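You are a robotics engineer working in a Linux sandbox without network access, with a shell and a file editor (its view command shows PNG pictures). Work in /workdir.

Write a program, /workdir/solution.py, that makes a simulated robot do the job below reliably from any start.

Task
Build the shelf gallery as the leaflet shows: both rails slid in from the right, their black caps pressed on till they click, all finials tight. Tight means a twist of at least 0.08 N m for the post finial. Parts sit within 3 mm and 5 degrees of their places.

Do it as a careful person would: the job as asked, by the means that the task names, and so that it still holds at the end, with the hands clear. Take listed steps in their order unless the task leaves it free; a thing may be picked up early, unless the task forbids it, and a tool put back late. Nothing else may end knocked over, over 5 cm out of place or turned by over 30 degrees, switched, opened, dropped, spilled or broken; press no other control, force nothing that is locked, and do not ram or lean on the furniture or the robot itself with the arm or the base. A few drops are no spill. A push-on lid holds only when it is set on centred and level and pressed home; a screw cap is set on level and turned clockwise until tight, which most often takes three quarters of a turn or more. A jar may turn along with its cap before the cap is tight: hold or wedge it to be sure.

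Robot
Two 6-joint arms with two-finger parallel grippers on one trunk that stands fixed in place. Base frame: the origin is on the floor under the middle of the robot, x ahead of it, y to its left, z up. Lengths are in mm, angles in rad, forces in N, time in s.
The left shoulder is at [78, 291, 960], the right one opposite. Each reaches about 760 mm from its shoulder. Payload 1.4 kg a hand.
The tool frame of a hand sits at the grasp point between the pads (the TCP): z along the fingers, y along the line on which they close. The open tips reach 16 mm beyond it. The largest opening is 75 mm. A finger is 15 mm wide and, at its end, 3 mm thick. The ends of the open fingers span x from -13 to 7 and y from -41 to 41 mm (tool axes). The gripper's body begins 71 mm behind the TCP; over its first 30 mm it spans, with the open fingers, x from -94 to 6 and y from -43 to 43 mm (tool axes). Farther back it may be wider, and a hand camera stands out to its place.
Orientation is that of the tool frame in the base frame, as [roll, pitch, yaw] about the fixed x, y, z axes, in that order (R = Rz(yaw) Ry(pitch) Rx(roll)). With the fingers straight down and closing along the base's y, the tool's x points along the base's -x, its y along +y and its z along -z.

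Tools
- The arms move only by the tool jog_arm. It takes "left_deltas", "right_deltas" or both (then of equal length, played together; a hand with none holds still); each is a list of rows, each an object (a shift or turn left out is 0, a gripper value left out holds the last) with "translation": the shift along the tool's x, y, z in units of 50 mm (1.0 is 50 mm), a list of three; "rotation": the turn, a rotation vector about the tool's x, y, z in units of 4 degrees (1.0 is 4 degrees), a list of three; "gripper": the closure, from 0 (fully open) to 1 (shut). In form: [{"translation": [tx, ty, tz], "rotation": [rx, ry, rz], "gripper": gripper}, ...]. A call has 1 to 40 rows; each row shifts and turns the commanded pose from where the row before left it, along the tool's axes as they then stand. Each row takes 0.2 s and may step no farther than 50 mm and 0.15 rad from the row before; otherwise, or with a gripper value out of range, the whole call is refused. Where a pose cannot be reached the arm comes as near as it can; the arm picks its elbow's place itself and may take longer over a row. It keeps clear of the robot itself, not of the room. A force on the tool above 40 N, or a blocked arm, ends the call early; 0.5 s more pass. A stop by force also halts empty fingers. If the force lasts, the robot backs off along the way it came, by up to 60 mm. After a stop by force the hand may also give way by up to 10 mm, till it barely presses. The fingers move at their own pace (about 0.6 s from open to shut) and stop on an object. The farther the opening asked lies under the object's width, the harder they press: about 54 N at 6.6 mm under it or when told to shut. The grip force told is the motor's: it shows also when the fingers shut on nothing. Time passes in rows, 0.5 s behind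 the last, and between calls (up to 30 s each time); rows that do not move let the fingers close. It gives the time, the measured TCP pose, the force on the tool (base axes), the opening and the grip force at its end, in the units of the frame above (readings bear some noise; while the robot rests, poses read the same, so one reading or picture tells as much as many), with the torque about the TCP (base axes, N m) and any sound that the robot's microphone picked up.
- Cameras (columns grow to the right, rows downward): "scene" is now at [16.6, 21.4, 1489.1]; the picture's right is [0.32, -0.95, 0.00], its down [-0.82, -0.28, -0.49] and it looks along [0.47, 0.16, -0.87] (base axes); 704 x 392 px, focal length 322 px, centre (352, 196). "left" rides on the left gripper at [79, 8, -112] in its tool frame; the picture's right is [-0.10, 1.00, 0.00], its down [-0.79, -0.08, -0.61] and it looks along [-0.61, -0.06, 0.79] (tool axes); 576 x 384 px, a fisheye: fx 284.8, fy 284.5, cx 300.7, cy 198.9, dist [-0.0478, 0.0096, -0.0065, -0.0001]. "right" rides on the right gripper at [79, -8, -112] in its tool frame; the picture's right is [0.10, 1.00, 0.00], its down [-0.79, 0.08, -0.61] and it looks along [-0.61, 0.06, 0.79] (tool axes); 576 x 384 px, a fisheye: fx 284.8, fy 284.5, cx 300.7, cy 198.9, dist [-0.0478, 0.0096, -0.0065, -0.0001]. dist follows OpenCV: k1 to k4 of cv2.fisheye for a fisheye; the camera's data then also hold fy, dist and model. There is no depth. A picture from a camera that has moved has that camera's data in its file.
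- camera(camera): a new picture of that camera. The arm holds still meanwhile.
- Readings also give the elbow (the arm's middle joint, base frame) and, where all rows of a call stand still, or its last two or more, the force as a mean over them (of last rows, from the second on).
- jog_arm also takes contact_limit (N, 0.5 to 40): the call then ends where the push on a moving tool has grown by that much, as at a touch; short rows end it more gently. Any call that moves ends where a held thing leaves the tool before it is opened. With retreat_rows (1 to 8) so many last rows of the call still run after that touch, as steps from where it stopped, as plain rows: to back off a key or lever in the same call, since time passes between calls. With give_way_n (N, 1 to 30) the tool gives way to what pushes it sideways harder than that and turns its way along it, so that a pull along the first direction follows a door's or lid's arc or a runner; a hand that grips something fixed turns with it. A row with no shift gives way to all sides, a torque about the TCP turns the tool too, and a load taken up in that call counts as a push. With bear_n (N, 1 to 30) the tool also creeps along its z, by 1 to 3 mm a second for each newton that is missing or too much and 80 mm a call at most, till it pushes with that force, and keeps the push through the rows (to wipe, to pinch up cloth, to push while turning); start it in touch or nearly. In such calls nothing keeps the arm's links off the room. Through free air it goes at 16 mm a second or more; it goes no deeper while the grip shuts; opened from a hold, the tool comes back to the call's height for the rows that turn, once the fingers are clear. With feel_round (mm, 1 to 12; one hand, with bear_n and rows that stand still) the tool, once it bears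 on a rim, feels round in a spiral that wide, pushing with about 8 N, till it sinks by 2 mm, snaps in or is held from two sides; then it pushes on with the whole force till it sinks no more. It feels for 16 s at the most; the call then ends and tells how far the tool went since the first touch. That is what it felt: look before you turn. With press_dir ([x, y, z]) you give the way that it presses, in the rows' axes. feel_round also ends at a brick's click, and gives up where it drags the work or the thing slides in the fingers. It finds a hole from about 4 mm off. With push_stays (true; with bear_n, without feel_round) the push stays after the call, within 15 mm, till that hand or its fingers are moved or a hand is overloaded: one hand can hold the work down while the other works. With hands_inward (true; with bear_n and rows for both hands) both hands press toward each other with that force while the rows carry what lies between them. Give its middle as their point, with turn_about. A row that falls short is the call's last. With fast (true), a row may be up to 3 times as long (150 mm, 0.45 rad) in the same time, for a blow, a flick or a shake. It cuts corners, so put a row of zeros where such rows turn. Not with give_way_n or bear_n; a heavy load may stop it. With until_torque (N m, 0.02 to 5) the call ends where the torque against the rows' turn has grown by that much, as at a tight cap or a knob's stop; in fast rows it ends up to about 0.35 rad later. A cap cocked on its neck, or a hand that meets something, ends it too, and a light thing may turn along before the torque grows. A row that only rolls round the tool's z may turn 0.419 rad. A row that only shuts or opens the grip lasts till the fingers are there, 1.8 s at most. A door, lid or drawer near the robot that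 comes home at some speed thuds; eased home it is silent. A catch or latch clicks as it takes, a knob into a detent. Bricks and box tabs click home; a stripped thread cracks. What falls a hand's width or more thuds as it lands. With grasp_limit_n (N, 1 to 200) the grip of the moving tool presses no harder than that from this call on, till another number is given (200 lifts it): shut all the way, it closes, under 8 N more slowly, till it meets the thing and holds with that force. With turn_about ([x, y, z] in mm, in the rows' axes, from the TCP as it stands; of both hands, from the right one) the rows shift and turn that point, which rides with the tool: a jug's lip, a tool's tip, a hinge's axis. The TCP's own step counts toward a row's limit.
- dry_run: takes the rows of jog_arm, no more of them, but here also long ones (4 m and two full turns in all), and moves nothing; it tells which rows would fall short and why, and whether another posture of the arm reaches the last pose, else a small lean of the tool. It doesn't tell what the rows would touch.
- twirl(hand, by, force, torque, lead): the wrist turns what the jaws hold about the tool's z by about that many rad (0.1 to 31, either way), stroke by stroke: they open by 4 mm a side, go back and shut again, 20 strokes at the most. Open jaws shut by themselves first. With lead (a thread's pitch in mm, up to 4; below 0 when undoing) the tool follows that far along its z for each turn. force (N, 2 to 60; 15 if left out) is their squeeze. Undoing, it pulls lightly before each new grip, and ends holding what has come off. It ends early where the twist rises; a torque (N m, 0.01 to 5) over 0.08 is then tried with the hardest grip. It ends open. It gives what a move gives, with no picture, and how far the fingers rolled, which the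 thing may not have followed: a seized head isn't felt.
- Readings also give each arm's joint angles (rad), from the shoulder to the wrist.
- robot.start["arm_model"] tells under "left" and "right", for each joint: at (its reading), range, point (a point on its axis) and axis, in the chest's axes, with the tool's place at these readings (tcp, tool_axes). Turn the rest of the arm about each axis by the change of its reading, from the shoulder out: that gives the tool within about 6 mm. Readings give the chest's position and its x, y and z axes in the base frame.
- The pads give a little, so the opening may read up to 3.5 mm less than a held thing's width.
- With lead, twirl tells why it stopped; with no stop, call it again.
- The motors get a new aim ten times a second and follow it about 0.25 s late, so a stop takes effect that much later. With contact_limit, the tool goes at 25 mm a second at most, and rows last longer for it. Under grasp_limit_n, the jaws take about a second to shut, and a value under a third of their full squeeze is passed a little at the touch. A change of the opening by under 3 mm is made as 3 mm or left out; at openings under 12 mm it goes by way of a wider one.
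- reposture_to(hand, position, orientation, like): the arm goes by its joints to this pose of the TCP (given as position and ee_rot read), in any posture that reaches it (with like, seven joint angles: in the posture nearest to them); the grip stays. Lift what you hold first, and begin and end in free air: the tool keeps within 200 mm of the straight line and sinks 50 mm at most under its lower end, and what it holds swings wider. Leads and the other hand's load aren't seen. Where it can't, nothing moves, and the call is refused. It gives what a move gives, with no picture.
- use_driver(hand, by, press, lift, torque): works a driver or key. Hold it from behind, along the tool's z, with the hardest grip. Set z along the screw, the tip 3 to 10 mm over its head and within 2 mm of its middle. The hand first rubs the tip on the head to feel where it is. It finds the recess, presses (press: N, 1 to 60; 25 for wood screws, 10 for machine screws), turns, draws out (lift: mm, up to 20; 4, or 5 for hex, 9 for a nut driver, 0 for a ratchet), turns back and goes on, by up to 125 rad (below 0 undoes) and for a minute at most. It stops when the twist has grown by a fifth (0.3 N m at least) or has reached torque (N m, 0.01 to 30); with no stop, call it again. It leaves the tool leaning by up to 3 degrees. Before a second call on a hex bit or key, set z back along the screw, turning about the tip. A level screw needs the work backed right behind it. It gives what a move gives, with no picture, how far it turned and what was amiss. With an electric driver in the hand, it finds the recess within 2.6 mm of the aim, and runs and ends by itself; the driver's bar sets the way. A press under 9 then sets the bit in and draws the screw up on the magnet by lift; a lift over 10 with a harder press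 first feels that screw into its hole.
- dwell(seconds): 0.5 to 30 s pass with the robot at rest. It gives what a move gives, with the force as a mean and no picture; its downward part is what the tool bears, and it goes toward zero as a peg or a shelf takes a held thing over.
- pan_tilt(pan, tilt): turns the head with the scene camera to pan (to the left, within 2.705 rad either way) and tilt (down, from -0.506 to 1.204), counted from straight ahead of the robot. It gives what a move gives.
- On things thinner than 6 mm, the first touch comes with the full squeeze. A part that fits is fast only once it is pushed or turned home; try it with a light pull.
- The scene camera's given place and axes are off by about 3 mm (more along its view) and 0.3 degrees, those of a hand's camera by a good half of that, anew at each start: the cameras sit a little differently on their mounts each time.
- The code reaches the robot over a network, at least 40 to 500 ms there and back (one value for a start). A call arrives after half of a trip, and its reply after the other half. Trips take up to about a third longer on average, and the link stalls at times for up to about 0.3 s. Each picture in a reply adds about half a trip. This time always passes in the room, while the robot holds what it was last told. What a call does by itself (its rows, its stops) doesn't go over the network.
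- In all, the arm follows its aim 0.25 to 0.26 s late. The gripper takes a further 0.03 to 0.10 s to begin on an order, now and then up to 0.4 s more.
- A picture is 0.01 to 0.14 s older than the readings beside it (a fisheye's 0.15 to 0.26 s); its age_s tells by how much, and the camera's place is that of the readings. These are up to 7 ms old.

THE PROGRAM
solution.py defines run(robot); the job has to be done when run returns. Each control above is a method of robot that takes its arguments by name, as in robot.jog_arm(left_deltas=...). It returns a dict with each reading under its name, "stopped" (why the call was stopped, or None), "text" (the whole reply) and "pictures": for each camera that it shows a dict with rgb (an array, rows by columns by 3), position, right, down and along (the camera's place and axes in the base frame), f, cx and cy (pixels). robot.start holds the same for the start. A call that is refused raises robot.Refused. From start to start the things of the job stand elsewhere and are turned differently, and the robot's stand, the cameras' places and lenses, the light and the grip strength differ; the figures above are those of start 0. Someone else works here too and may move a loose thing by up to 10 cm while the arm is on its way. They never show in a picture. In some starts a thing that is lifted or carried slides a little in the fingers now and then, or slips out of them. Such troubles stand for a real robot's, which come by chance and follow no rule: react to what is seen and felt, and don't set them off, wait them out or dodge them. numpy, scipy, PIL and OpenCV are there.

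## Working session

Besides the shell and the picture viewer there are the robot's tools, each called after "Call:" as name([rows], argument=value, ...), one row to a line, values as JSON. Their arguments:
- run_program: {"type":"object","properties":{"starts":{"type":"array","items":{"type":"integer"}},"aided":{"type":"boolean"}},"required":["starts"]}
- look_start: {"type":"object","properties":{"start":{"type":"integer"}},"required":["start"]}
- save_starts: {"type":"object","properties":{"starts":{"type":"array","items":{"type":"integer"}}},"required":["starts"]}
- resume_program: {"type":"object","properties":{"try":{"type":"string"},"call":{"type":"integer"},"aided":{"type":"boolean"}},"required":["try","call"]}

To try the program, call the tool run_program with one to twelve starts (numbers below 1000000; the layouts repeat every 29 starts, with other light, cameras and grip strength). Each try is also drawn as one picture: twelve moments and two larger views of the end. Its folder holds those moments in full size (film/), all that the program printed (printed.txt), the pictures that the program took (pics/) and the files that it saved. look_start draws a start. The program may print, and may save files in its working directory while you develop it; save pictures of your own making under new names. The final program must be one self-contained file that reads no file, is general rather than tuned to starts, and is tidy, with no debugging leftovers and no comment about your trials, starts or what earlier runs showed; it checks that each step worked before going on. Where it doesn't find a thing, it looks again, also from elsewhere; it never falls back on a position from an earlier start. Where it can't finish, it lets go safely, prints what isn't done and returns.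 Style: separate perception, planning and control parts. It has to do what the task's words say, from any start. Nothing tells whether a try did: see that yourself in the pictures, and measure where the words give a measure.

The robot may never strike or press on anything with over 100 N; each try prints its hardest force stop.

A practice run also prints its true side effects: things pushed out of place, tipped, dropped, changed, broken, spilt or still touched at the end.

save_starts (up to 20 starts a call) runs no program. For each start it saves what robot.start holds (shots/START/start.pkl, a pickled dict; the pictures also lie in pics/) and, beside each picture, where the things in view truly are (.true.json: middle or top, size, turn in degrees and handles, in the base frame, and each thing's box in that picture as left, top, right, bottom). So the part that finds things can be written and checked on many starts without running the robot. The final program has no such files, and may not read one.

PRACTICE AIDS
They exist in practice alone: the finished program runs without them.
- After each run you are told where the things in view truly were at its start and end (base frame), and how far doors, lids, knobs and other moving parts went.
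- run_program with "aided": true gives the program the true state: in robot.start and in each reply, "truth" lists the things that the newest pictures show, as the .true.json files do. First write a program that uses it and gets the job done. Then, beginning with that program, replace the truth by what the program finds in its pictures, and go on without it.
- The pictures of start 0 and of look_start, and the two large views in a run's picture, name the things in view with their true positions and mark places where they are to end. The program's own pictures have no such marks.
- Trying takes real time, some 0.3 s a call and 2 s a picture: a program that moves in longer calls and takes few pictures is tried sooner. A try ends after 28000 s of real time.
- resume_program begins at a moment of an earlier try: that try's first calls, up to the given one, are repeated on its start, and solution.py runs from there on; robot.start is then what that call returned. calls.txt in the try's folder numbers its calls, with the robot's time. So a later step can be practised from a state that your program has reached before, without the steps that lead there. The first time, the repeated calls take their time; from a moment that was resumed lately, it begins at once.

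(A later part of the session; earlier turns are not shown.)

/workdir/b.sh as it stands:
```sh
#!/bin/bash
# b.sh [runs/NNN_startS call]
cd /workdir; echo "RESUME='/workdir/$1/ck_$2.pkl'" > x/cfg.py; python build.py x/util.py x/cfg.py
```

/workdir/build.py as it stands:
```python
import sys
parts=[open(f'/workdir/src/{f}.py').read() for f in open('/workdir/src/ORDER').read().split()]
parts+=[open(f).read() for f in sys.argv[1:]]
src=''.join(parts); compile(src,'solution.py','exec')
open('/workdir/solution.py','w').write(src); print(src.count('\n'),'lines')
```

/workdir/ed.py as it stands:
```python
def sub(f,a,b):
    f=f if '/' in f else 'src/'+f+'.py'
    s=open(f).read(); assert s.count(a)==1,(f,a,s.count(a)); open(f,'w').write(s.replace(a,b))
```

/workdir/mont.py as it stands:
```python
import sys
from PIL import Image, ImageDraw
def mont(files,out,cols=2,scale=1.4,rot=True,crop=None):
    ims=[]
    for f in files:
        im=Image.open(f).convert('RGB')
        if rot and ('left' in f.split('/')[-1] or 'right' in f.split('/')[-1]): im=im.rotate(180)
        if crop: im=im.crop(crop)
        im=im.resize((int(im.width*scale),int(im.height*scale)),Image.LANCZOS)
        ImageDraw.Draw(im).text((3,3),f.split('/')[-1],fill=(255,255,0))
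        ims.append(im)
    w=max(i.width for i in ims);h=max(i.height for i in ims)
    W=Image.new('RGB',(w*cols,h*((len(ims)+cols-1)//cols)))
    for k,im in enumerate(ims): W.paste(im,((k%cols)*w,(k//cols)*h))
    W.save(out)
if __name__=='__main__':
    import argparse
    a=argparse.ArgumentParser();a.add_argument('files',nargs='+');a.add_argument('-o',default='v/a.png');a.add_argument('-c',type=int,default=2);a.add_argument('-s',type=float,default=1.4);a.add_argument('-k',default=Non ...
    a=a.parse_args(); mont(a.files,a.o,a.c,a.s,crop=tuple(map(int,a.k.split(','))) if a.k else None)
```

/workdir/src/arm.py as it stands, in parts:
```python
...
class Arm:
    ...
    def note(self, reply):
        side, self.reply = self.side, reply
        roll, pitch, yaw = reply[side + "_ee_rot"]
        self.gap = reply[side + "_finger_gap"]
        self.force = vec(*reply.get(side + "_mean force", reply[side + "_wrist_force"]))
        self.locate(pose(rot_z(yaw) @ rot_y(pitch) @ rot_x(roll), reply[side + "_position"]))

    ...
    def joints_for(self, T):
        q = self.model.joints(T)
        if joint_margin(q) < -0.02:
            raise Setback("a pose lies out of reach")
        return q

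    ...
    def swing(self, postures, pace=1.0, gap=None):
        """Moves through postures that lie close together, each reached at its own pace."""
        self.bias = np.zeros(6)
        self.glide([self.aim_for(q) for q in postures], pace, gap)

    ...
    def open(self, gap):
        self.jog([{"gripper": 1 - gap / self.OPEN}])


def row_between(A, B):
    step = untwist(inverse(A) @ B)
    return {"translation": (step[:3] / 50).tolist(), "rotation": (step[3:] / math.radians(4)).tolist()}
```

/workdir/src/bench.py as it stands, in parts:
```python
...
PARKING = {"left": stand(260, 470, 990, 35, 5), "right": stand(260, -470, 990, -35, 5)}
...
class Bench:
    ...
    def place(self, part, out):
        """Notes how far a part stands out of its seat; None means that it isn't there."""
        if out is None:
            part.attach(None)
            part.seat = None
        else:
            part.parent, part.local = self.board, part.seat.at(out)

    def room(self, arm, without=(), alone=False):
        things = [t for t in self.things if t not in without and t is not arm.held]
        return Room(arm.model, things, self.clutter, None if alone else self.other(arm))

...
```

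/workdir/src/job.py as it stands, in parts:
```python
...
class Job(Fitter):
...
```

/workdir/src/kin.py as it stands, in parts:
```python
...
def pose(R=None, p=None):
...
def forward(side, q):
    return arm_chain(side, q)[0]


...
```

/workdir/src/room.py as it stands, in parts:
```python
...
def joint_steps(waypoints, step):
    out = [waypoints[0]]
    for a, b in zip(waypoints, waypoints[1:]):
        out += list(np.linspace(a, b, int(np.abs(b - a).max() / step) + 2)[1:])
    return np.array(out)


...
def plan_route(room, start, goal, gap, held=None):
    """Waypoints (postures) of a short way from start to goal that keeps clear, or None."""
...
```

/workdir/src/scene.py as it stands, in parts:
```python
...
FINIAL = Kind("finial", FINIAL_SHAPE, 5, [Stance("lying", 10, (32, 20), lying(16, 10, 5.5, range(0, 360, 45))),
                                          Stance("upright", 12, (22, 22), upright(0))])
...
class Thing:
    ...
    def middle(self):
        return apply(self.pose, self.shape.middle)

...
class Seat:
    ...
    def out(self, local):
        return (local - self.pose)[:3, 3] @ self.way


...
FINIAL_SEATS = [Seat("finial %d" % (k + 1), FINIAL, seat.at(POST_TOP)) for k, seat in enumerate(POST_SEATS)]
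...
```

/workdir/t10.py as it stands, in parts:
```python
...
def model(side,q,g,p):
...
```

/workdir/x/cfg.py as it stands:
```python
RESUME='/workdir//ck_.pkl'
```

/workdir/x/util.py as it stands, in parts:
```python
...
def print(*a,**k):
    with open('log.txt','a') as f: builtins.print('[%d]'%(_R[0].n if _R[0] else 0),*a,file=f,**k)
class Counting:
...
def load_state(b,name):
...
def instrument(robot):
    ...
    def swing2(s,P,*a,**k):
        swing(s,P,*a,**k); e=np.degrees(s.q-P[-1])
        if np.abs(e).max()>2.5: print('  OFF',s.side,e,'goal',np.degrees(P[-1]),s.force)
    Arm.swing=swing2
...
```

```bash
cd /workdir && grep -v "#[0-9]\|grip \[\|   post \[\|OFF\|inspect post\|take post\|DONE post\|pressed" runs/026_start8/log.txt | cut -c1-150 | head -90
```

```text
[36] SURVEY {'board': 1, 'post holder': 1, 'rail rest': 1, 'cap rest': 1, 'rail': 2, 'post': 5, 'finial': 5, 'cap': 2} board [452.4 185. ] -88.2
[155]   take rail racked [304.  115.6 749.7] right lean 7 cost 4.6 
[187]   inspect lower rail 196.0 TRUE [  68.  -155.3  -25.2] yaw 88 tilt 90 board [442.0, 186.0]
[203]   inspect lower rail -0.4 TRUE [ 0.5  1.2 -0.2] yaw -90 tilt 90 board [442.0, 186.0]
[203] DONE lower rail t=452 TRUE [ 0.5  1.2 -0.2] yaw -90 tilt 90 board [442.0, 186.0]
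[203]   take cap lying [304.9 503.  746.7] left lean 36 cost 6.5 
[237]    slipped on [-4.6  1.2 -2.9 -0.   0.   0. ] True backing [ 4.  -0.8  0.7  0.2  0.8 -0.5]
[240]    ! heard: snap
[249] DONE cap of the lower rail t=532 TRUE [-21.8  -2.8  -0.2] yaw -87 tilt 90 board [442.0, 186.0]
[249]   take rail racked [253.9 116.7 749.2] right lean 0 cost 4.7 
[283]   inspect upper rail 175.7 TRUE [  0.5   1.2 -32.5] yaw -90 tilt 90 board [442.0, 186.0]
[296]   inspect upper rail -0.3 TRUE [ 0.5  1.2 -0.5] yaw -90 tilt 90 board [442.0, 186.0]
[296] DONE upper rail t=656 TRUE [ 0.5  1.2 -0.5] yaw -90 tilt 90 board [442.0, 186.0]
[296]   take cap lying [351.8 520.4 746.4] left lean 18 cost 6.6 
[321]    slipped on [-14.6  -0.5  -4.    0.6  -0.7  -0.3] False backing [-5.7  2.2  3.1 -0.6 -0.9 -0.7]
[326]    ! heard: snap
[335] DONE cap of the upper rail t=730 TRUE [-21.8  -1.8  -0.5] yaw -90 tilt 90 board [442.0, 186.0]
[335]   take finial lying [ 544.5 -249.2  738.5] right lean 11 cost 7.7 
[360]    set on [0.6 0.1 6.1]
[363]    stroke left 232 lean 6
[372]    turned 0.64 False [1.  1.2 3. ] [0.5 1.2 1.8] [ 3.  -0.   1.8] 19.8
[435]    turned 6.02 True [0.3 0.6 0.5] [ 0.7  0.6 -0.3] [ 0.6  2.  -0.7] 20.2
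[444]    turned 6.07 True [ 0.3 -0.9 -1. ] [ 0.3 -0.3 -0.4] [-0.2 -0.6 -0.8] 19.8
[449]   inspect finial 5 0.5 TRUE [-0.5  0.4 -0. ] yaw -6 tilt 0 board [442.0, 186.0]
[449] DONE finial 5 t=1055 TRUE [-0.5  0.4 -0. ] yaw -6 tilt 0 board [442.0, 186.0]
[449]   take finial lying [538.1 -56.1 738.9] right lean 30 cost 9.5 
[475]    set on [0.1 0.2 6.5]
[478]    stroke left 240 lean 0
[490]    turned 0.67 False [-0.1  0.3  1.9] [-0.3  0.5  1.8] [ 1.7 -0.6  2.3] 19.8
[569]    turned 6.04 True [-0.  -0.2 -0.6] [ 0.5  1.  -0.1] [-0.6 -0.1 -0.2] 19.8
[576]    turned 6.09 True [-0.6  0.4  0.7] [-0.5 -0.5 -1.9] [-0.4 -0.1 -1.9] 19.8
[581]   inspect finial 4 0.3 TRUE [-0.5  1.2 -0. ] yaw 62 tilt 0 board [442.0, 186.0]
[581] DONE finial 4 t=1413 TRUE [-0.5  1.2 -0. ] yaw 62 tilt 0 board [442.0, 186.0]
[581]   take finial lying [ 540.3 -195.6  738.5] right lean 7 cost 16.1 -> lying [ 444.  -320.1  741.5]
[597]   take finial lying [ 441.8 -336.2  740. ] right lean 29 cost 6.9 
[625]    set on [0.  1.9 7.4]
[637]    set on [0.2 0.2 7.2]
[640]    stroke left 240 lean 6
[650]    turned 0.67 False [-0.   0.5  0.6] [ 0.1 -0.3 -0.1] [ 2.5 -1.2  0.3] 20.2
[734]    turned 6.04 True [ 0.8  0.4 -0.4] [ 1.9  0.6 -1.2] [ 1.4 -0.4 -1.3] 20.0
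[743]    turned 6.09 True [-0.1  0.9 -0.3] [ 0.2 -0.4 -2.5] [ 0.3 -1.2 -2.6] 20.2
[749]   inspect finial 3 0.3 TRUE [ 0.5  1.  -0. ] yaw -82 tilt 0 board [442.0, 186.0]
[749] DONE finial 3 t=1832 TRUE [ 0.5  1.  -0. ] yaw -82 tilt 0 board [442.0, 186.0]
[749]   take finial lying [ 541.6 -132.5  738.1] right lean 12 cost 17.1 -> lying [ 444.  -320.1  741.5]
[761] finial 2: the fingers missed the finial
[761] SETBACK in fit_finial set_on_stud fetch take2 take
[801] SURVEY {'board': 1, 'post holder': 1, 'rail rest': 1, 'cap rest': 1, 'rail': 2, 'post': 5, 'finial': 5, 'cap': 2} board [452.1 185.5] -88.3
[801]   take finial lying [ 540.4 -135.2  737.7] right lean 12 cost 17.3 -> lying [ 444.  -320.1  741.5]
[819]   take finial lying [ 447.2 -336.1  740. ] right lean 36 cost 6.8 
[848]    set on [-0.5  8.   1.3]
[862]    set on [-4.6  8.9  1.1]
[874]    set on [-3.4  5.   1.9]
[877] finial 2: the finial does not go over its stud
[877] SETBACK in fit_finial set_on_stud
[913]    ! stopped in row 25 (right hand): the force on the tool passed its limit at 42 N (the readings are from after th
[913] finial 2: stopped in row 25 (right hand): the force on the tool passed its limit at 42 N (the readings are from after the stop); the commanded p
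[913] SETBACK in rec2 recover surv2 survey review tour try_travel swing2 swing glide jog
[954] SURVEY {'board': 1, 'post holder': 1, 'rail rest': 1, 'cap rest': 1, 'rail': 2, 'post': 5, 'finial': 5, 'cap': 2} board [425.2 217.9] -94.5
[954]   take finial lying [ 317.5 -145.5  739. ] right lean 17 cost 7.4 
[984]    set on [0.  0.2 6.5]
[987]    stroke left 248 lean 6
[997]    turned 0.69 False [ 0.  -0.2  0.6] [0.6 0.2 0.8] [ 1.  -0.1  1.7] 20.0
[1074]    turned 6.00 True [ 0.2 -0.   0.3] [ 0.  -0.6 -0.5] [ 2.2 -0.9  0.1] 20.2
[1082]    turned 6.04 True [ 0.3 -0.  -0.9] [-0.6 -0.2 -0.7] [-0.6 -0.5 -0.6] 20.2
[1088]   inspect finial 2 0.6 TRUE [-0.1  0.3 -0. ] yaw -67 tilt 0 board [416.0, 219.0]
[1088] DONE finial 2 t=2612 TRUE [-0.1  0.3 -0. ] yaw -67 tilt 0 board [416.0, 219.0]
[1088] finial 1: no way to bring a finial to its place
[1088] SETBACK in fit_finial set_on_stud fetch
[1127] SURVEY {'board': 1, 'post holder': 1, 'rail rest': 1, 'cap rest': 1, 'rail': 2, 'post': 5, 'finial': 5, 'cap': 2} board [425.8 218.3] -94.5
[1127] finial 1: no way to bring a finial to its place
[1127] SETBACK in fit_finial set_on_stud fetch
[1167] SURVEY {'board': 1, 'post holder': 1, 'rail rest': 1, 'cap rest': 1, 'rail': 2, 'post': 5, 'finial': 5, 'cap': 2} board [425.8 218.1] -94.5
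[1167] finial 1: no way to bring a finial to its place
[1167] SETBACK in fit_finial set_on_stud fetch
[1207] SURVEY {'board': 1, 'post holder': 1, 'rail rest': 1, 'cap rest': 1, 'rail': 2, 'post': 5, 'finial': 5, 'cap': 2} board [425.1 218.1] -94.5
[1207] finial 1: no way to bring a finial to its place
[1207] SETBACK in fit_finial set_on_stud fetch
[1247] SURVEY {'board': 1, 'post holder': 1, 'rail rest': 1, 'cap rest': 1, 'rail': 2, 'post': 5, 'finial': 5, 'cap': 2} board [425.6 217.6] -94.5
[1247] finial 1: no way to bring a finial to its place
[1247] SETBACK in fit_finial set_on_stud fetch
[1287] SURVEY {'board': 1, 'post holder': 1, 'rail rest': 1, 'cap rest': 1, 'rail': 2, 'post': 5, 'finial': 5, 'cap': 2} board [424.5 218.6] -94.5
[1287] finial 1: no way to bring a finial to its place
[1287] FAILED finial 1 t=3002 TRUE [79.9  0.3 -0. ] yaw -67 tilt 0 board [416.0, 219.0]
[1292] Not done: finial 1
```

```bash
cd /workdir && awk -F'[][]' '$2>=749 && $2<=916' runs/026_start8/log.txt | cut -c1-200; grep "OFF" runs/026_start8/log.txt | wc -l;  grep -h "SETBACK\|: the \|: no \|!" runs/026_start20/log.txt | cut -c1-150
```

```text
[749]     #67 sight_in_seat l board 0.94/67 [ 0.2 -0.5 -1.2  0.   0.   0. ] finial 0.74/41 [-0.2 -0.2  0.3  0.2 -0.   0.2] cams
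[749]     #68 sight_in_seat l board 0.94/67 [ 0.2 -0.6 -1.2  0.   0.   0. ] finial 0.74/41 [-0.2 -0.2 -3.7  0.2 -0.   0.2] cams
[749]   inspect finial 3 0.3 TRUE [ 0.5  1.  -0. ] yaw -82 tilt 0 board [442.0, 186.0]
[749] DONE finial 3 t=1832 TRUE [ 0.5  1.  -0. ] yaw -82 tilt 0 board [442.0, 186.0]
[749]   take finial lying [ 541.6 -132.5  738.1] right lean 12 cost 17.1 -> lying [ 444.  -320.1  741.5]
[750]   OFF right [-0.   4.8 -6.6  2.   0.8 -0.4] goal [17.8 60.8 54.7 53.6 -3.7  2.7] [-4.2 -1.9  0.1]
[751]     #69 take r finial 0.82/46 [-0.5  1.5 -0.2 -0.   0.   1. ] cams
[758]    grip [-16.2  -0.4   3.6  -0.1  -2.2  -0.1] gap 0.0
[761] finial 2: the fingers missed the finial
[761] SETBACK in fit_finial set_on_stud fetch take2 take
[766]   OFF right [ 2.8  1.1  0.3 -2.   0.7  2.3] goal [-40.2   3.   98.8  74.3   0.1  -3.3] [-0.2 -0.7 -0.1]
[786]   OFF right [-0.8  3.  -0.5 -1.8  0.2 -1. ] goal [ 41.9   5.6 107.7  42.5   2.2   6.8] [-0.4  0.5  0. ]
[788]   OFF right [-0.4  3.1 -1.  -1.4  0.9 -0.7] goal [ 40.8  16.3 100.6  63.9   0.2  21. ] [-1.1 -0.8 -0.8]
[790]   OFF right [-0.2  3.2 -2.1 -0.5  0.9 -0.5] goal [ 38.8  31.4  83.   40.3 -15.7 -27.2] [ 0.3 -0.5  0.6]
[792]   OFF right [ 0.3  3.6 -2.5 -0.2  1.   0.1] goal [ 15.3  34.5  78.2  43.3 -32.3 -47.1] [-0.4 -0.3 -0.9]
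[794]   OFF right [ 0.4  3.5 -2.4 -0.6  0.1 -0.9] goal [ 9.4 26.3 96.1 13.1 -1.6  0.6] [ 0.  -0.1 -0.8]
[796]   OFF right [-0.1  2.9 -1.7 -1.   0.6 -0.4] goal [23.4 31.3 80.5 58.4 11.  47.7] [-0.5  0.   0.2]
[798]   OFF right [ 1.5  2.6 -1.5 -1.5  0.9  1.1] goal [-14.3  20.4  95.6  68.9 -29.3 -95. ] [ 1.3  0.1 -0.5]
[800]   OFF right [ 1.1  3.1 -1.  -1.8  0.9  0.5] goal [ -2.6   3.8 115.1  48.   -4.6 -16.8] [ 0.2  0.1 -0.6]
[801]     #70 refind_board l board 0.96/426 [ 0.9 -0.7 -0.7  0.1 -0.   0.1] cams 1.7 0.6 0.8 0.7 0.3
[801]     #71 refind_board l board 0.97/498 [ 2.1  1.5 -0.7  0.1 -0.  -1.3] cams 0.6 1.4 1.8 0.7 0.6
[801] SURVEY {'board': 1, 'post holder': 1, 'rail rest': 1, 'cap rest': 1, 'rail': 2, 'post': 5, 'finial': 5, 'cap': 2} board [452.1 185.5] -88.3
[801]   take finial lying [ 540.4 -135.2  737.7] right lean 12 cost 17.3 -> lying [ 444.  -320.1  741.5]
[802]   OFF right [-0.1  4.  -5.7  1.5  0.6 -0.5] goal [17.4 60.  56.3 52.7 -2.8  7.4] [-1.1 -1.   0.2]
[803]     #72 take r finial 0.89/46 [ 0.7  0.9  0.1 -0.   0.   1. ] cams
[810]    grip [-14.6   1.1   5.1  -0.2  -1.9   0.1] gap 19.5
[812]   OFF right [ 0.9  3.8 -3.3  0.   1.   0.7] goal [ -1.3  40.3  97.8  47.2 -12.7 -89.9] [ 1.   0.4 -1.5]
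[819]   take finial lying [ 447.2 -336.1  740. ] right lean 36 cost 6.8 
[821]   OFF right [ 1.4  2.3 -3.2 -0.4  0.5  1.1] goal [-26.5  57.1  79.6  62.1 -30.7  60.3] [ 0.  -0.3 -0.1]
[822]     #73 take r finial 0.61/40 [-0.8  2.  -0.8  0.1 -0.   0. ] cams
[829]    grip [-0.1  4.6 -2.7 -0.5 -0.3 -0.2] gap 19.5
[832]   OFF right [-0.8  3.9 -3.9  1.4 -1.  -0.7] goal [67.2 59.3 56.3 12.6 36.6 27.5] [-0.6  0.  -0.7]
[838]     #74 gauge r board 0.84/198 [ 0.6  0.4  0.3  0.3  0.6 -0.4] finial 0.72/43 [-0.1 -0.1  1.7 -0.  -0.2  0.2] cams 4.2
[848]     #75 gauge r board 0.83/202 [ 2.7 -0.4  3.6  0.8  0.6  0.1] finial 0.73/45 [ 0.1 -0.1 -0.2 -0.2  0.2  0.7] cams 2.7
[848]    set on [-0.5  8.   1.3]
[862]     #76 gauge r board 0.74/271 [ 1.  -0.9  3.3  0.7  0.5  0.1] finial 0.71/76 [-1.8  0.2  2.6 -0.7  2.5  0.8] cams 7.4 6.5
[862]    set on [-4.6  8.9  1.1]
[874]     #77 gauge r board 0.79/197 [-0.5 -2.1  3.7  0.7  0.8  0.7] finial 0.74/53 [ 0.8  0.8 -2.3 -1.3 -0.2 -0.2] cams 3.7
[874]    set on [-3.4  5.   1.9]
[877] finial 2: the finial does not go over its stud
[877] SETBACK in fit_finial set_on_stud
[882]   OFF right [-0.1  4.6 -6.4  1.6  1.4  0.3] goal [ 27.8  64.   67.5  74.8 -25.4  18.3] [-0.8 -0.3 -0.5]
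[890]   OFF right [ 84.1  86.4 -68.9  14.7 -26.7  21.4] goal [-40.2   3.   98.8  74.3   0.1  -3.3] [-1.4 -1.   0.1]
[911]   OFF right [-10.7  60.1 -22.6  17.7 -30.   20.4] goal [ 36.4   4.9 108.1  45.3  11.7  28.2] [-0.7  4.7  4.7]
[913]    ! stopped in row 25 (right hand): the force on the tool passed its limit at 42 N (the readings are from after th
[913] finial 2: stopped in row 25 (right hand): the force on the tool passed its limit at 42 N (the readings are from after the stop); the commanded pose is now the measured one
[913] SETBACK in rec2 recover surv2 survey review tour try_travel swing2 swing glide jog
28
[145]    ! stopped in row 2 (left hand): the force on the tool passed its limit at 40 N (the readings are from after the 
[145] post 1: stopped in row 2 (left hand): the force on the tool passed its limit at 40 N (the readings are from after the stop); the commanded pose 
[145] SETBACK in fit_post fetch take2 take settle glide jog
[241] lower rail: the lower rail is not to be seen in its place
[241] SETBACK in fit_rail insp2 inspect
[360]    ! heard: snap
[369] upper rail: no loose rail is to be seen
[369] SETBACK in fit_rail thread_rail fetch
[482]    ! heard: snap
[720] finial 4: the finial does not go over its stud
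[720] SETBACK in fit_finial set_on_stud
[759] finial 4: the finial does not go over its stud
[759] SETBACK in fit_finial set_on_stud
[1265] finial 1: no way to bring a finial to its place
[1265] SETBACK in fit_finial set_on_stud fetch
[1304] finial 1: no way to bring a finial to its place
[1304] SETBACK in fit_finial set_on_stud fetch
[1344] finial 1: no way to bring a finial to its place
[1344] SETBACK in fit_finial set_on_stud fetch
[1384] finial 1: no way to bring a finial to its place
[1384] SETBACK in fit_finial set_on_stud fetch
[1424] finial 1: no way to bring a finial to its place
[1424] SETBACK in fit_finial set_on_stud fetch
[1464] finial 1: no way to bring a finial to its place
```

```bash
cd /workdir && python - <<'EOF'
from ed import sub
sub('x/util.py','''        swing(s,P,*a,**k); e=np.degrees(s.q-P[-1])
        if np.abs(e).max()>2.5: print('  OFF',s.side,e,'goal',np.degrees(P[-1]),s.force)''','''        q0=s.q; swing(s,P,*a,**k); e=np.degrees(s.q-P[-1])
        if np.abs(e).max()>2.5: print('  OFF',s.side,e,'goal',np.degrees(P[-1]),s.force)
        if np.abs(e).max()>12: print(np.degrees(np.vstack([q0,P[::5]])),s.reply['text']); pickle.dump((q0,P),open('off.pkl','wb')); raise KeyError''')
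EOF
./b.sh runs/026_start27 345
```

```text
2522 lines
```

Call:
resume_program(try="runs/026_start27", call=345)

```text
start 27: the program ran to its end; ended at 3195 s after 837 calls; force stops 0; side effects: none; picture: runs/027_start27/film.png
truly, at the start (base frame, mm): oak shelf board middle [470.0, 150.0, 742.0], turned -90.0 degrees; gallery post middle [254.0, 548.0, 778.0], turned -153.0 degrees; gallery post middle [354.0, 579.0, 778.0], turned -107.0 degrees; gallery post middle [541.0, 419.0, 778.0], turned 9.0 degrees; gallery post middle [335.0, 222.0, 778.0], turned 175.0 degrees; gallery post middle [426.0, 397.0, 778.0], turned -100.0 degrees; gallery rail middle [266.0, 11.0, 750.0], turned 175.0 degrees; gallery rail middle [316.0, 7.0, 750.0], turned 175.0 degrees; post finial middle [504.0, -99.0, 740.0], turned -90.0 degrees; post finial middle [529.0, -228.0, 740.0], turned 109.0 degrees; post finial middle [451.0, -314.0, 740.0], turned 143.0 degrees; post finial middle [539.0, -156.0, 740.0], turned -172.0 degrees; post finial middle [583.0, -298.0, 740.0], turned -3.0 degrees; rail end cap middle [290.0, 476.0, 746.0], turned 142.0 degrees; rail end cap middle [330.0, 445.0, 746.0], turned 142.0 degrees; end cap rest middle [311.0, 460.0, 735.0], turned -128.0 degrees
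truly, at the end (base frame, mm): oak shelf board middle [470.0, 150.0, 742.0], turned -90.0 degrees; gallery post middle [425.0, 230.0, 785.0], turned 87.0 degrees; gallery post middle [425.0, 310.0, 785.0], turned -93.0 degrees; gallery post middle [425.0, 150.0, 785.0], turned 88.0 degrees; gallery post middle [425.0, -9.0, 785.0], turned 90.0 degrees; gallery post middle [425.0, 70.0, 785.0], turned -92.0 degrees; gallery rail middle [426.0, 153.0, 775.0], turned 180.0 degrees; gallery rail middle [425.0, 156.0, 807.0], turned -180.0 degrees; post finial middle [425.0, -9.0, 840.0], turned -175.0 degrees; post finial middle [425.0, 70.0, 840.0], turned -172.0 degrees; post finial middle [425.0, 150.0, 840.0], turned 168.0 degrees; post finial middle [425.0, 310.0, 840.0], turned -142.0 degrees; post finial middle [425.0, 230.0, 840.0], turned -174.0 degrees; rail end cap middle [426.0, 332.0, 775.0], turned 180.0 degrees; rail end cap middle [425.0, 335.0, 807.0], turned -180.0 degrees; end cap rest middle [312.0, 456.0, 735.0], turned -129.0 degrees
[1182] The shelf gallery is built.
```

```bash
cd /workdir && grep -v "#[0-9]\|grip \[\|turned 0" runs/027_start27/log.txt | cut -c1-150; cat > x/e11.py <<'EOF'

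def run(robot):
    robot=Counting(robot); b=Job(robot); load_state(b,'/workdir/runs/026_start27/ck_345.pkl')
    for a in b.arms.values(): a.aim=None; a.bias=np.zeros(6); a.note(robot.start); builtins.print(a.side,np.degrees(a.q),a.pose[:3,3],robot.start[a.side+'_joint angles'])
    f=min([t for t in b.things if t.kind is FINIAL],key=lambda t:np.linalg.norm(t.middle[:2]-(497,-90))); f.seat=FINIAL_SEATS[4]; b.place(f,6)
    arm=b.arms['right']; goal=arm.joints_for(PARKING['right']); route=plan_route(b.room(arm),arm.q,goal,arm.gap); builtins.print(np.degrees(route))
    path=joint_steps([arm.q]+route,0.03)
    for k in range(1,len(path),8):
        arm.swing(path[k:k+8]); builtins.print(np.degrees(path[k:k+8][-1]),np.degrees(arm.q-path[k:k+8][-1]),arm.reply['text'].split('\n')[0][:150])
        if np.abs(arm.q-path[k:k+8][-1]).max()>.2: builtins.print(arm.reply['text']); break
EOF
python build.py x/util.py x/e11.py
```

```text
[345]   take finial lying [496.7 -90.5 739.9] right lean 30 cost 7.0 
[370]    set on [-0.2  0.8  6.7]
[373]    stroke left 224 lean 6
[455]    turned 6.00 True [ 0.2 -0.1 -0.3] [-0.1  1.  -0.6] [ 3.  -0.2 -0.7] 20.2
[464]    turned 6.04 True [0.3 1.6 2.5] [0.6 1.5 2.5] [1.4 1.1 2.1] 20.0
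[469]   inspect finial 5 0.7 
[469] DONE finial 5 t=1231 
[469]   take finial lying [ 524.6 -220.   739.1] right lean 17 cost 7.4 
[500]    set on [-0.2  0.2  6.3]
[503]    stroke left 240 lean 6
[597]    turned 6.04 True [-0.1 -0.3  0.4] [-0.1  0.6 -0.5] [ 1.5  1.1 -0.4] 19.8
[606]    turned 6.09 True [-0.2 -0.6 -0.4] [-0.1  1.1 -0. ] [-1.1  0.1 -0.3] 20.0
[611]   inspect finial 4 NONE 
[611] finial 4: the finial 4 is not to be seen in its place
[611] SETBACK in fit_finial insp2 inspect
[650] SURVEY {'board': 1, 'post holder': 1, 'rail rest': 1, 'cap rest': 1, 'rail': 2, 'post': 5, 'finial': 5, 'cap': 2} board [458.9 159. ] -88.9
[650]    stroke left 240 lean 6
[673]   inspect finial 4 0.6 
[673] DONE finial 4 t=1767 
[673]   take finial lying [ 448.  -307.8  739.9] right lean 36 cost 9.2 
[699]    set on [-0.2  0.   6.2]
[702]    stroke left 248 lean 12
[787]    turned 6.00 True [ 0.2 -0.2  0.4] [ 0.9  0.4 -0.6] [ 2.2 -1.   0.7] 19.8
[795]    turned 6.04 True [ 0.7  0.2 -0.2] [-0.7  1.6 -0.1] [-1.   1.5  0.1] 19.8
[801]   inspect finial 3 0.6 
[801] DONE finial 3 t=2152 
[801]   take finial lying [ 579.3 -290.   739.9] right lean 13 cost 14.5 -> lying [ 446.  -322.2  741.5]
[819]   take finial lying [ 452.9 -336.5  740. ] right lean 12 cost 6.9 
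[847]    set on [-0.3  0.5  6.7]
[850]    stroke left 248 lean 12
[946]    turned 6.00 True [ 0.5 -0.3 -0.1] [ 0.7  0.5 -0.5] [-0.5 -0.8  0. ] 19.8
[953]    turned 6.04 True [-0.4  0.1  0.3] [-0.5  1.2  0.4] [-1.   0.5  0.4] 20.0
[959]   inspect finial 2 0.8 
[959] DONE finial 2 t=2590 
[959]   take finial lying [ 533.7 -147.9  739.4] right lean 12 cost 16.1 -> lying [ 454.  -320.1  741.5]
[977]   take finial lying [ 451.4 -334.7  740. ] right lean 12 cost 6.9 
[1006]    set on [ 0.3 -0.7  6.3]
[1009]    stroke left 248 lean 12
[1013] finial 1: the board is not where it was
[1013] SETBACK in fit_finial screw gauge
[1052] SURVEY {'board': 1, 'post holder': 1, 'rail rest': 1, 'cap rest': 1, 'rail': 2, 'post': 5, 'finial': 5, 'cap': 2} board [459.6 156.6] -89.2
[1052]    stroke left 248 lean 12
[1144]    turned 6.02 True [-0.6 -0.2  0.7] [-0.6  0.5  0.9] [1.9 0.  2.8] 20.0
[1153]    turned 6.07 True [-0.6  1.3  0.8] [-1.1  0.5  0.8] [-1.5  0.4  0.5] 20.0
[1159]   inspect finial 1 0.5 
[1159] DONE finial 1 t=3129 
[1161]   inspect lower rail 1.6 
[1161] DONE lower rail t=3134 
[1163]   inspect upper rail 3.3 
[1176]   inspect upper rail 0.1 
[1176] DONE upper rail t=3177 
[1182] The shelf gallery is built.
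2531 lines
```

Call:
resume_program(try="runs/026_start27", call=379)

```text
start 27: the program ran to its end; ended at 940 s after 3 calls; force stops 0; side effects: none; picture: runs/028_start27/film.png
truly, at the start (base frame, mm): oak shelf board middle [470.0, 150.0, 742.0], turned -90.0 degrees; gallery post middle [254.0, 548.0, 778.0], turned -153.0 degrees; gallery post middle [354.0, 579.0, 778.0], turned -107.0 degrees; gallery post middle [541.0, 419.0, 778.0], turned 9.0 degrees; gallery post middle [335.0, 222.0, 778.0], turned 175.0 degrees; gallery post middle [426.0, 397.0, 778.0], turned -100.0 degrees; gallery rail middle [266.0, 11.0, 750.0], turned 175.0 degrees; gallery rail middle [316.0, 7.0, 750.0], turned 175.0 degrees; post finial middle [504.0, -99.0, 740.0], turned -90.0 degrees; post finial middle [529.0, -228.0, 740.0], turned 109.0 degrees; post finial middle [451.0, -314.0, 740.0], turned 143.0 degrees; post finial middle [539.0, -156.0, 740.0], turned -172.0 degrees; post finial middle [583.0, -298.0, 740.0], turned -3.0 degrees; rail end cap middle [290.0, 476.0, 746.0], turned 142.0 degrees; rail end cap middle [330.0, 445.0, 746.0], turned 142.0 degrees; end cap rest middle [311.0, 460.0, 735.0], turned -128.0 degrees
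truly, at the end (base frame, mm): oak shelf board middle [470.0, 151.0, 742.0], turned -90.0 degrees; gallery post middle [425.0, 231.0, 785.0], turned 90.0 degrees; gallery post middle [425.0, 311.0, 785.0], turned -90.0 degrees; gallery post middle [425.0, 150.0, 785.0], turned 90.0 degrees; gallery post middle [425.0, -9.0, 785.0], turned 90.0 degrees; gallery post middle [425.0, 71.0, 785.0], turned -90.0 degrees; gallery rail middle [425.0, 157.0, 775.0], turned 180.0 degrees; gallery rail middle [425.0, 156.0, 807.0], turned -180.0 degrees; post finial middle [425.0, -9.0, 846.0], turned 154.0 degrees; post finial middle [529.0, -228.0, 740.0], turned 109.0 degrees; post finial middle [451.0, -314.0, 740.0], turned 143.0 degrees; post finial middle [539.0, -156.0, 740.0], turned -172.0 degrees; post finial middle [583.0, -298.0, 740.0], turned -3.0 degrees; rail end cap middle [425.0, 335.0, 807.0], turned -180.0 degrees; rail rest middle [291.0, 6.0, 740.0], turned -95.0 degrees; leaflet middle [788.0, 134.0, 863.0], turned -90.0 degrees
left [-20.9  57.7  41.3  71.7  17.5 -98.4] [524.6  40.5 890.2] [0.365, 1.005, 0.0, 0.724, 1.248, 1.265, 1.719]
right [59.5 41.3 89.4 44.1 64.2 82.3] [376.   19.6 861.6] [1.038, 0.721, 0.0, 1.56, 0.77, 2.691, 1.436]
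[[ 56.4  22.4  76.6  78.9  12.5  73.2]
 [-39.6   6.3  95.7  76.3  -1.2  -1.8]]
[58.7 36.4 86.1 53.1 50.9 80. ] [0.4 1.7 0.9 2.3 0.7 0.9] time: 936.9
[57.9 31.5 82.8 62.1 37.5 77.6] [0.9 3.4 1.4 4.3 0.8 1. ] time: 938.9
[57.1 26.7 79.5 71.1 24.2 75.2] [ 1.8  8.6  5.4 -4.7 14.4  3.2] time: 940.1
time: 940.1
left_position: [530.1, 24.3, 908.7]
left_ee_rot: [-3.01, -0.325, -1.831]
left_wrist_force: [-0.2, 0.4, 0.4]
left_torque: [0.02, 0.02, -0.02]
left_finger_gap: 74.8
left_finger_force: 0.0
left_joint angles: [0.361, 1.002, 0.0, 0.724, 1.246, 1.265, 1.719]
left_elbow: [286.9, 214.0, 1102.1]
right_position: [317.7, -8.5, 885.3]
right_ee_rot: [-2.883, 0.616, 2.911]
right_wrist_force: [-0.1, 1.3, -2.6]
right_torque: [-0.15, 0.06, 0.0]
right_finger_gap: 36.0
right_finger_force: 0.0
right_joint angles: [1.021, 0.593, 0.0, 1.471, 1.162, 2.227, 1.363]
right_elbow: [148.1, -157.0, 1179.1]
right hand out of reach, approached as far as the arm can: row 1 (row 1: the arm would meet the other arm; short by 5.0 mm and 0.017 rad)
right joints allow a turn about the tool's z of: [0.524, 0.0]
the right forearm leant on something, up to 8 N
chest position: [-0.0, 0.0, 959.9]
chest axes: [[1.0, 0.0, 0.0], [0.0, 1.0, 0.0], [0.0, 0.0, 1.0]]
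head pan, tilt: [0.37, 1.131]
```

```bash
cd /workdir && awk -F'[][]' '($2>=606 && $2<=611) || ($2>=1006 && $2<=1013) || $2>=1160' runs/027_start27/log.txt | grep "#" | cut -c1-170
```

```text
[611]     #11 sight_in_seat l board 0.48/99 [-1.7  3.3  3.9 -0.3  0.4  0. ] finial 0.63/43 [-0.1 -0.3  0.5  0.1  0.1  0.1] cams
[611]     #12 sight_in_seat l board 0.48/99 [-1.7  3.3  3.9 -0.3  0.4  0. ] finial 0.63/43 [-0.1 -0.3 -3.5  0.1  0.1  0. ] cams
[1006]     #36 gauge r board 0.67/141 [ 1.6  1.   1.1  0.1  0.3 -0.6] finial 0.71/45 [-0.5  0.2  0.9 -0.2 -0.8  0.5] cams 1.7
[1013]     #37 gauge l board 0.53/92 [-0.  -3.9  1.2 -0.   0.1 -0.2] cams
[1161]     #46 sight_in_seat r board 0.92/69 [-0.3  2.8 -0.2  0.2  0.3  0.3] rail's head 0.74/14 [-0.   0.1 -1.6  0.1  0.1  0. ] cams
[1161]     #47 sight_in_seat r board 0.93/69 [-0.3  2.8 -0.2  0.2  0.3  0.3] rail's head 0.73/14 [0.  0.1 6.3 0.1 0.1 0. ] cams
[1161]     #48 sight_in_seat r board 0.92/66 [-0.2  2.8 -0.2  0.2  0.3  0.3] rail's head 0.04/18 [ 0. -0. -6.  0.  0.  0.] cams
[1163]     #49 sight_in_seat r board 0.95/102 [ 1.   0.3  1.4 -0.   0.1  0.2] rail's head 0.65/18 [-0.2 -0.2 -3.3  0.  -0.1  0. ] cams
[1163]     #50 sight_in_seat r board 0.95/102 [ 1.   0.3  1.3 -0.   0.1  0.2] rail's head 0.65/18 [-0.2 -0.2  4.6 -0.  -0.1  0. ] cams
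[1163]     #51 sight_in_seat r board 0.95/98 [ 1.1  0.3  1.4 -0.   0.1  0.2] rail's head 0.08/18 [-0.   0.   4.2  0.  -0.  -0. ] cams
[1165]     #52 gauge r board 0.92/131 [ 0.5  1.3 -2.2 -0.1  0.4  0.2] cams
[1176]     #53 sight_in_seat r board 0.94/103 [ 1.2  0.1  1.  -0.1  0.1  0. ] rail's head 0.83/11 [ 0.3  0.4 -0.1  0.   0.  -0.1] cams
[1176]     #54 sight_in_seat r board 0.94/98 [ 1.2  0.2  1.  -0.1  0.1  0. ] rail's head 0.08/18 [-0.  -0.1 -4.   0.  -0.   0. ] cams
[1176]     #55 sight_in_seat r board 0.94/98 [ 1.3  0.2  1.  -0.1  0.1  0. ] rail's head 0.08/18 [-0.1 -0.1  3.8  0.  -0.   0. ] cams
```

```bash
cd /workdir && ls runs/028_start27/film | tail -4; grep -h "" runs/028_start27/calls.txt | tail -3; python - <<'EOF'
import cv2,glob
fs=sorted(glob.glob('/workdir/runs/028_start27/film/*'))
for f in fs[-3:]: print(f,None if cv2.imread(f) is None else cv2.imread(f).shape)
EOF
python mont.py runs/027_start27/my_011_*.jpg runs/027_start27/my_037_*.jpg -o v/a.png -c 2 -s 1
```

```text
08_900s.png
09_940s.png
10_940s.png
11_940s.png
380 936.9 s jog_arm
381 938.9 s jog_arm
382 940.1 s jog_arm
/workdir/runs/028_start27/film/09_940s.png (400, 640, 3)
/workdir/runs/028_start27/film/10_940s.png (400, 640, 3)
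/workdir/runs/028_start27/film/11_940s.png (400, 640, 3)
```

View /workdir/runs/028_start27/film.png

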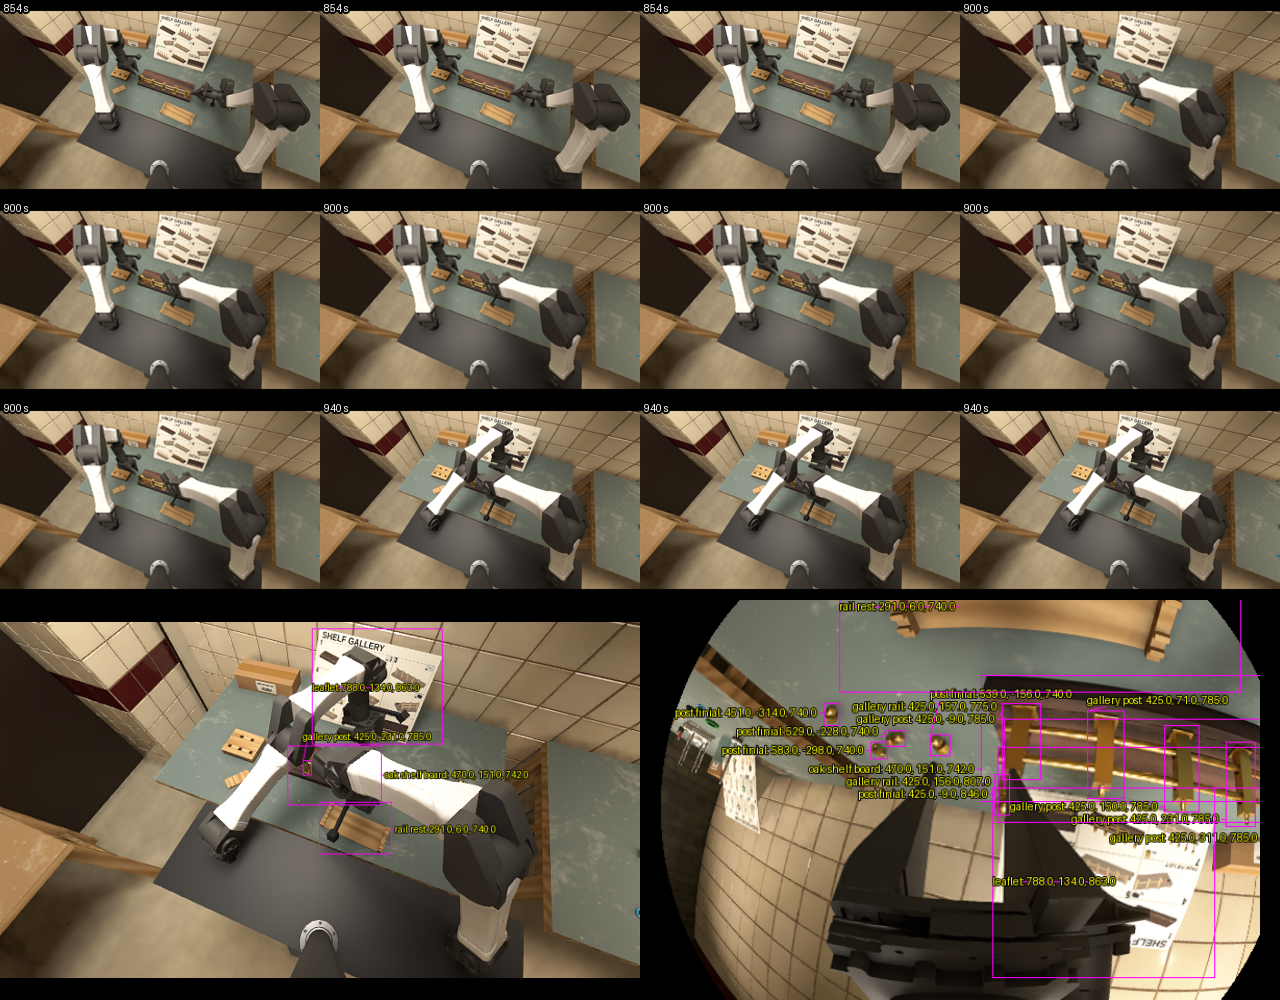

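```bash
cd /workdir && cat > x/e11.py <<'EOF'

def run(robot):
    robot=Counting(robot); b=Job(robot); load_state(b,'/workdir/runs/026_start27/ck_345.pkl')
    for a in b.arms.values(): a.aim=None; a.bias=np.zeros(6); a.note(robot.start)
    L,R=b.arms['left'],b.arms['right']
    r=robot.camera(camera='scene')['pictures']['scene']; pickle.dump((r,{s:a.q+a.model.offsets for s,a in b.arms.items()},{s:a.model.base for s,a in b.arms.items()}),open('scene.pkl','wb'))
    # back the right arm off, then probe
    q=R.q.copy(); q[0]-=0.6; R.swing(joint_steps([R.q,q],0.03)[1:])
    rng=np.random.default_rng(0); out=[]
    for left in (None,(-35,35,80,60,-20,30),(-50,50,70,30,30,-60)):
        if left is not None: L.swing(joint_steps([L.q,np.radians(left)],0.03)[1:])
        for k in range(30):
            g=np.radians([20,rng.uniform(10,60),rng.uniform(50,110),rng.uniform(10,80),rng.uniform(-60,60),rng.uniform(-100,100)])
            if forward('right',g)[2,3]<870: continue
            P=[g+np.radians([a,0,0,0,0,0]) for a in np.arange(0,70,2.0)]
            poses=[R.aim]+[forward('right',p) for p in P]
            t=robot.dry_run(right_deltas=[row_between(A,B) for A,B in zip(poses,poses[1:])])['text']
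            out.append((L.q.copy(),P,t))
            if k<2 and left is None: builtins.print(t[:700])
    pickle.dump(out,open('dry.pkl','wb'))
EOF
python build.py x/util.py x/e11.py
```

```text
2541 lines
```

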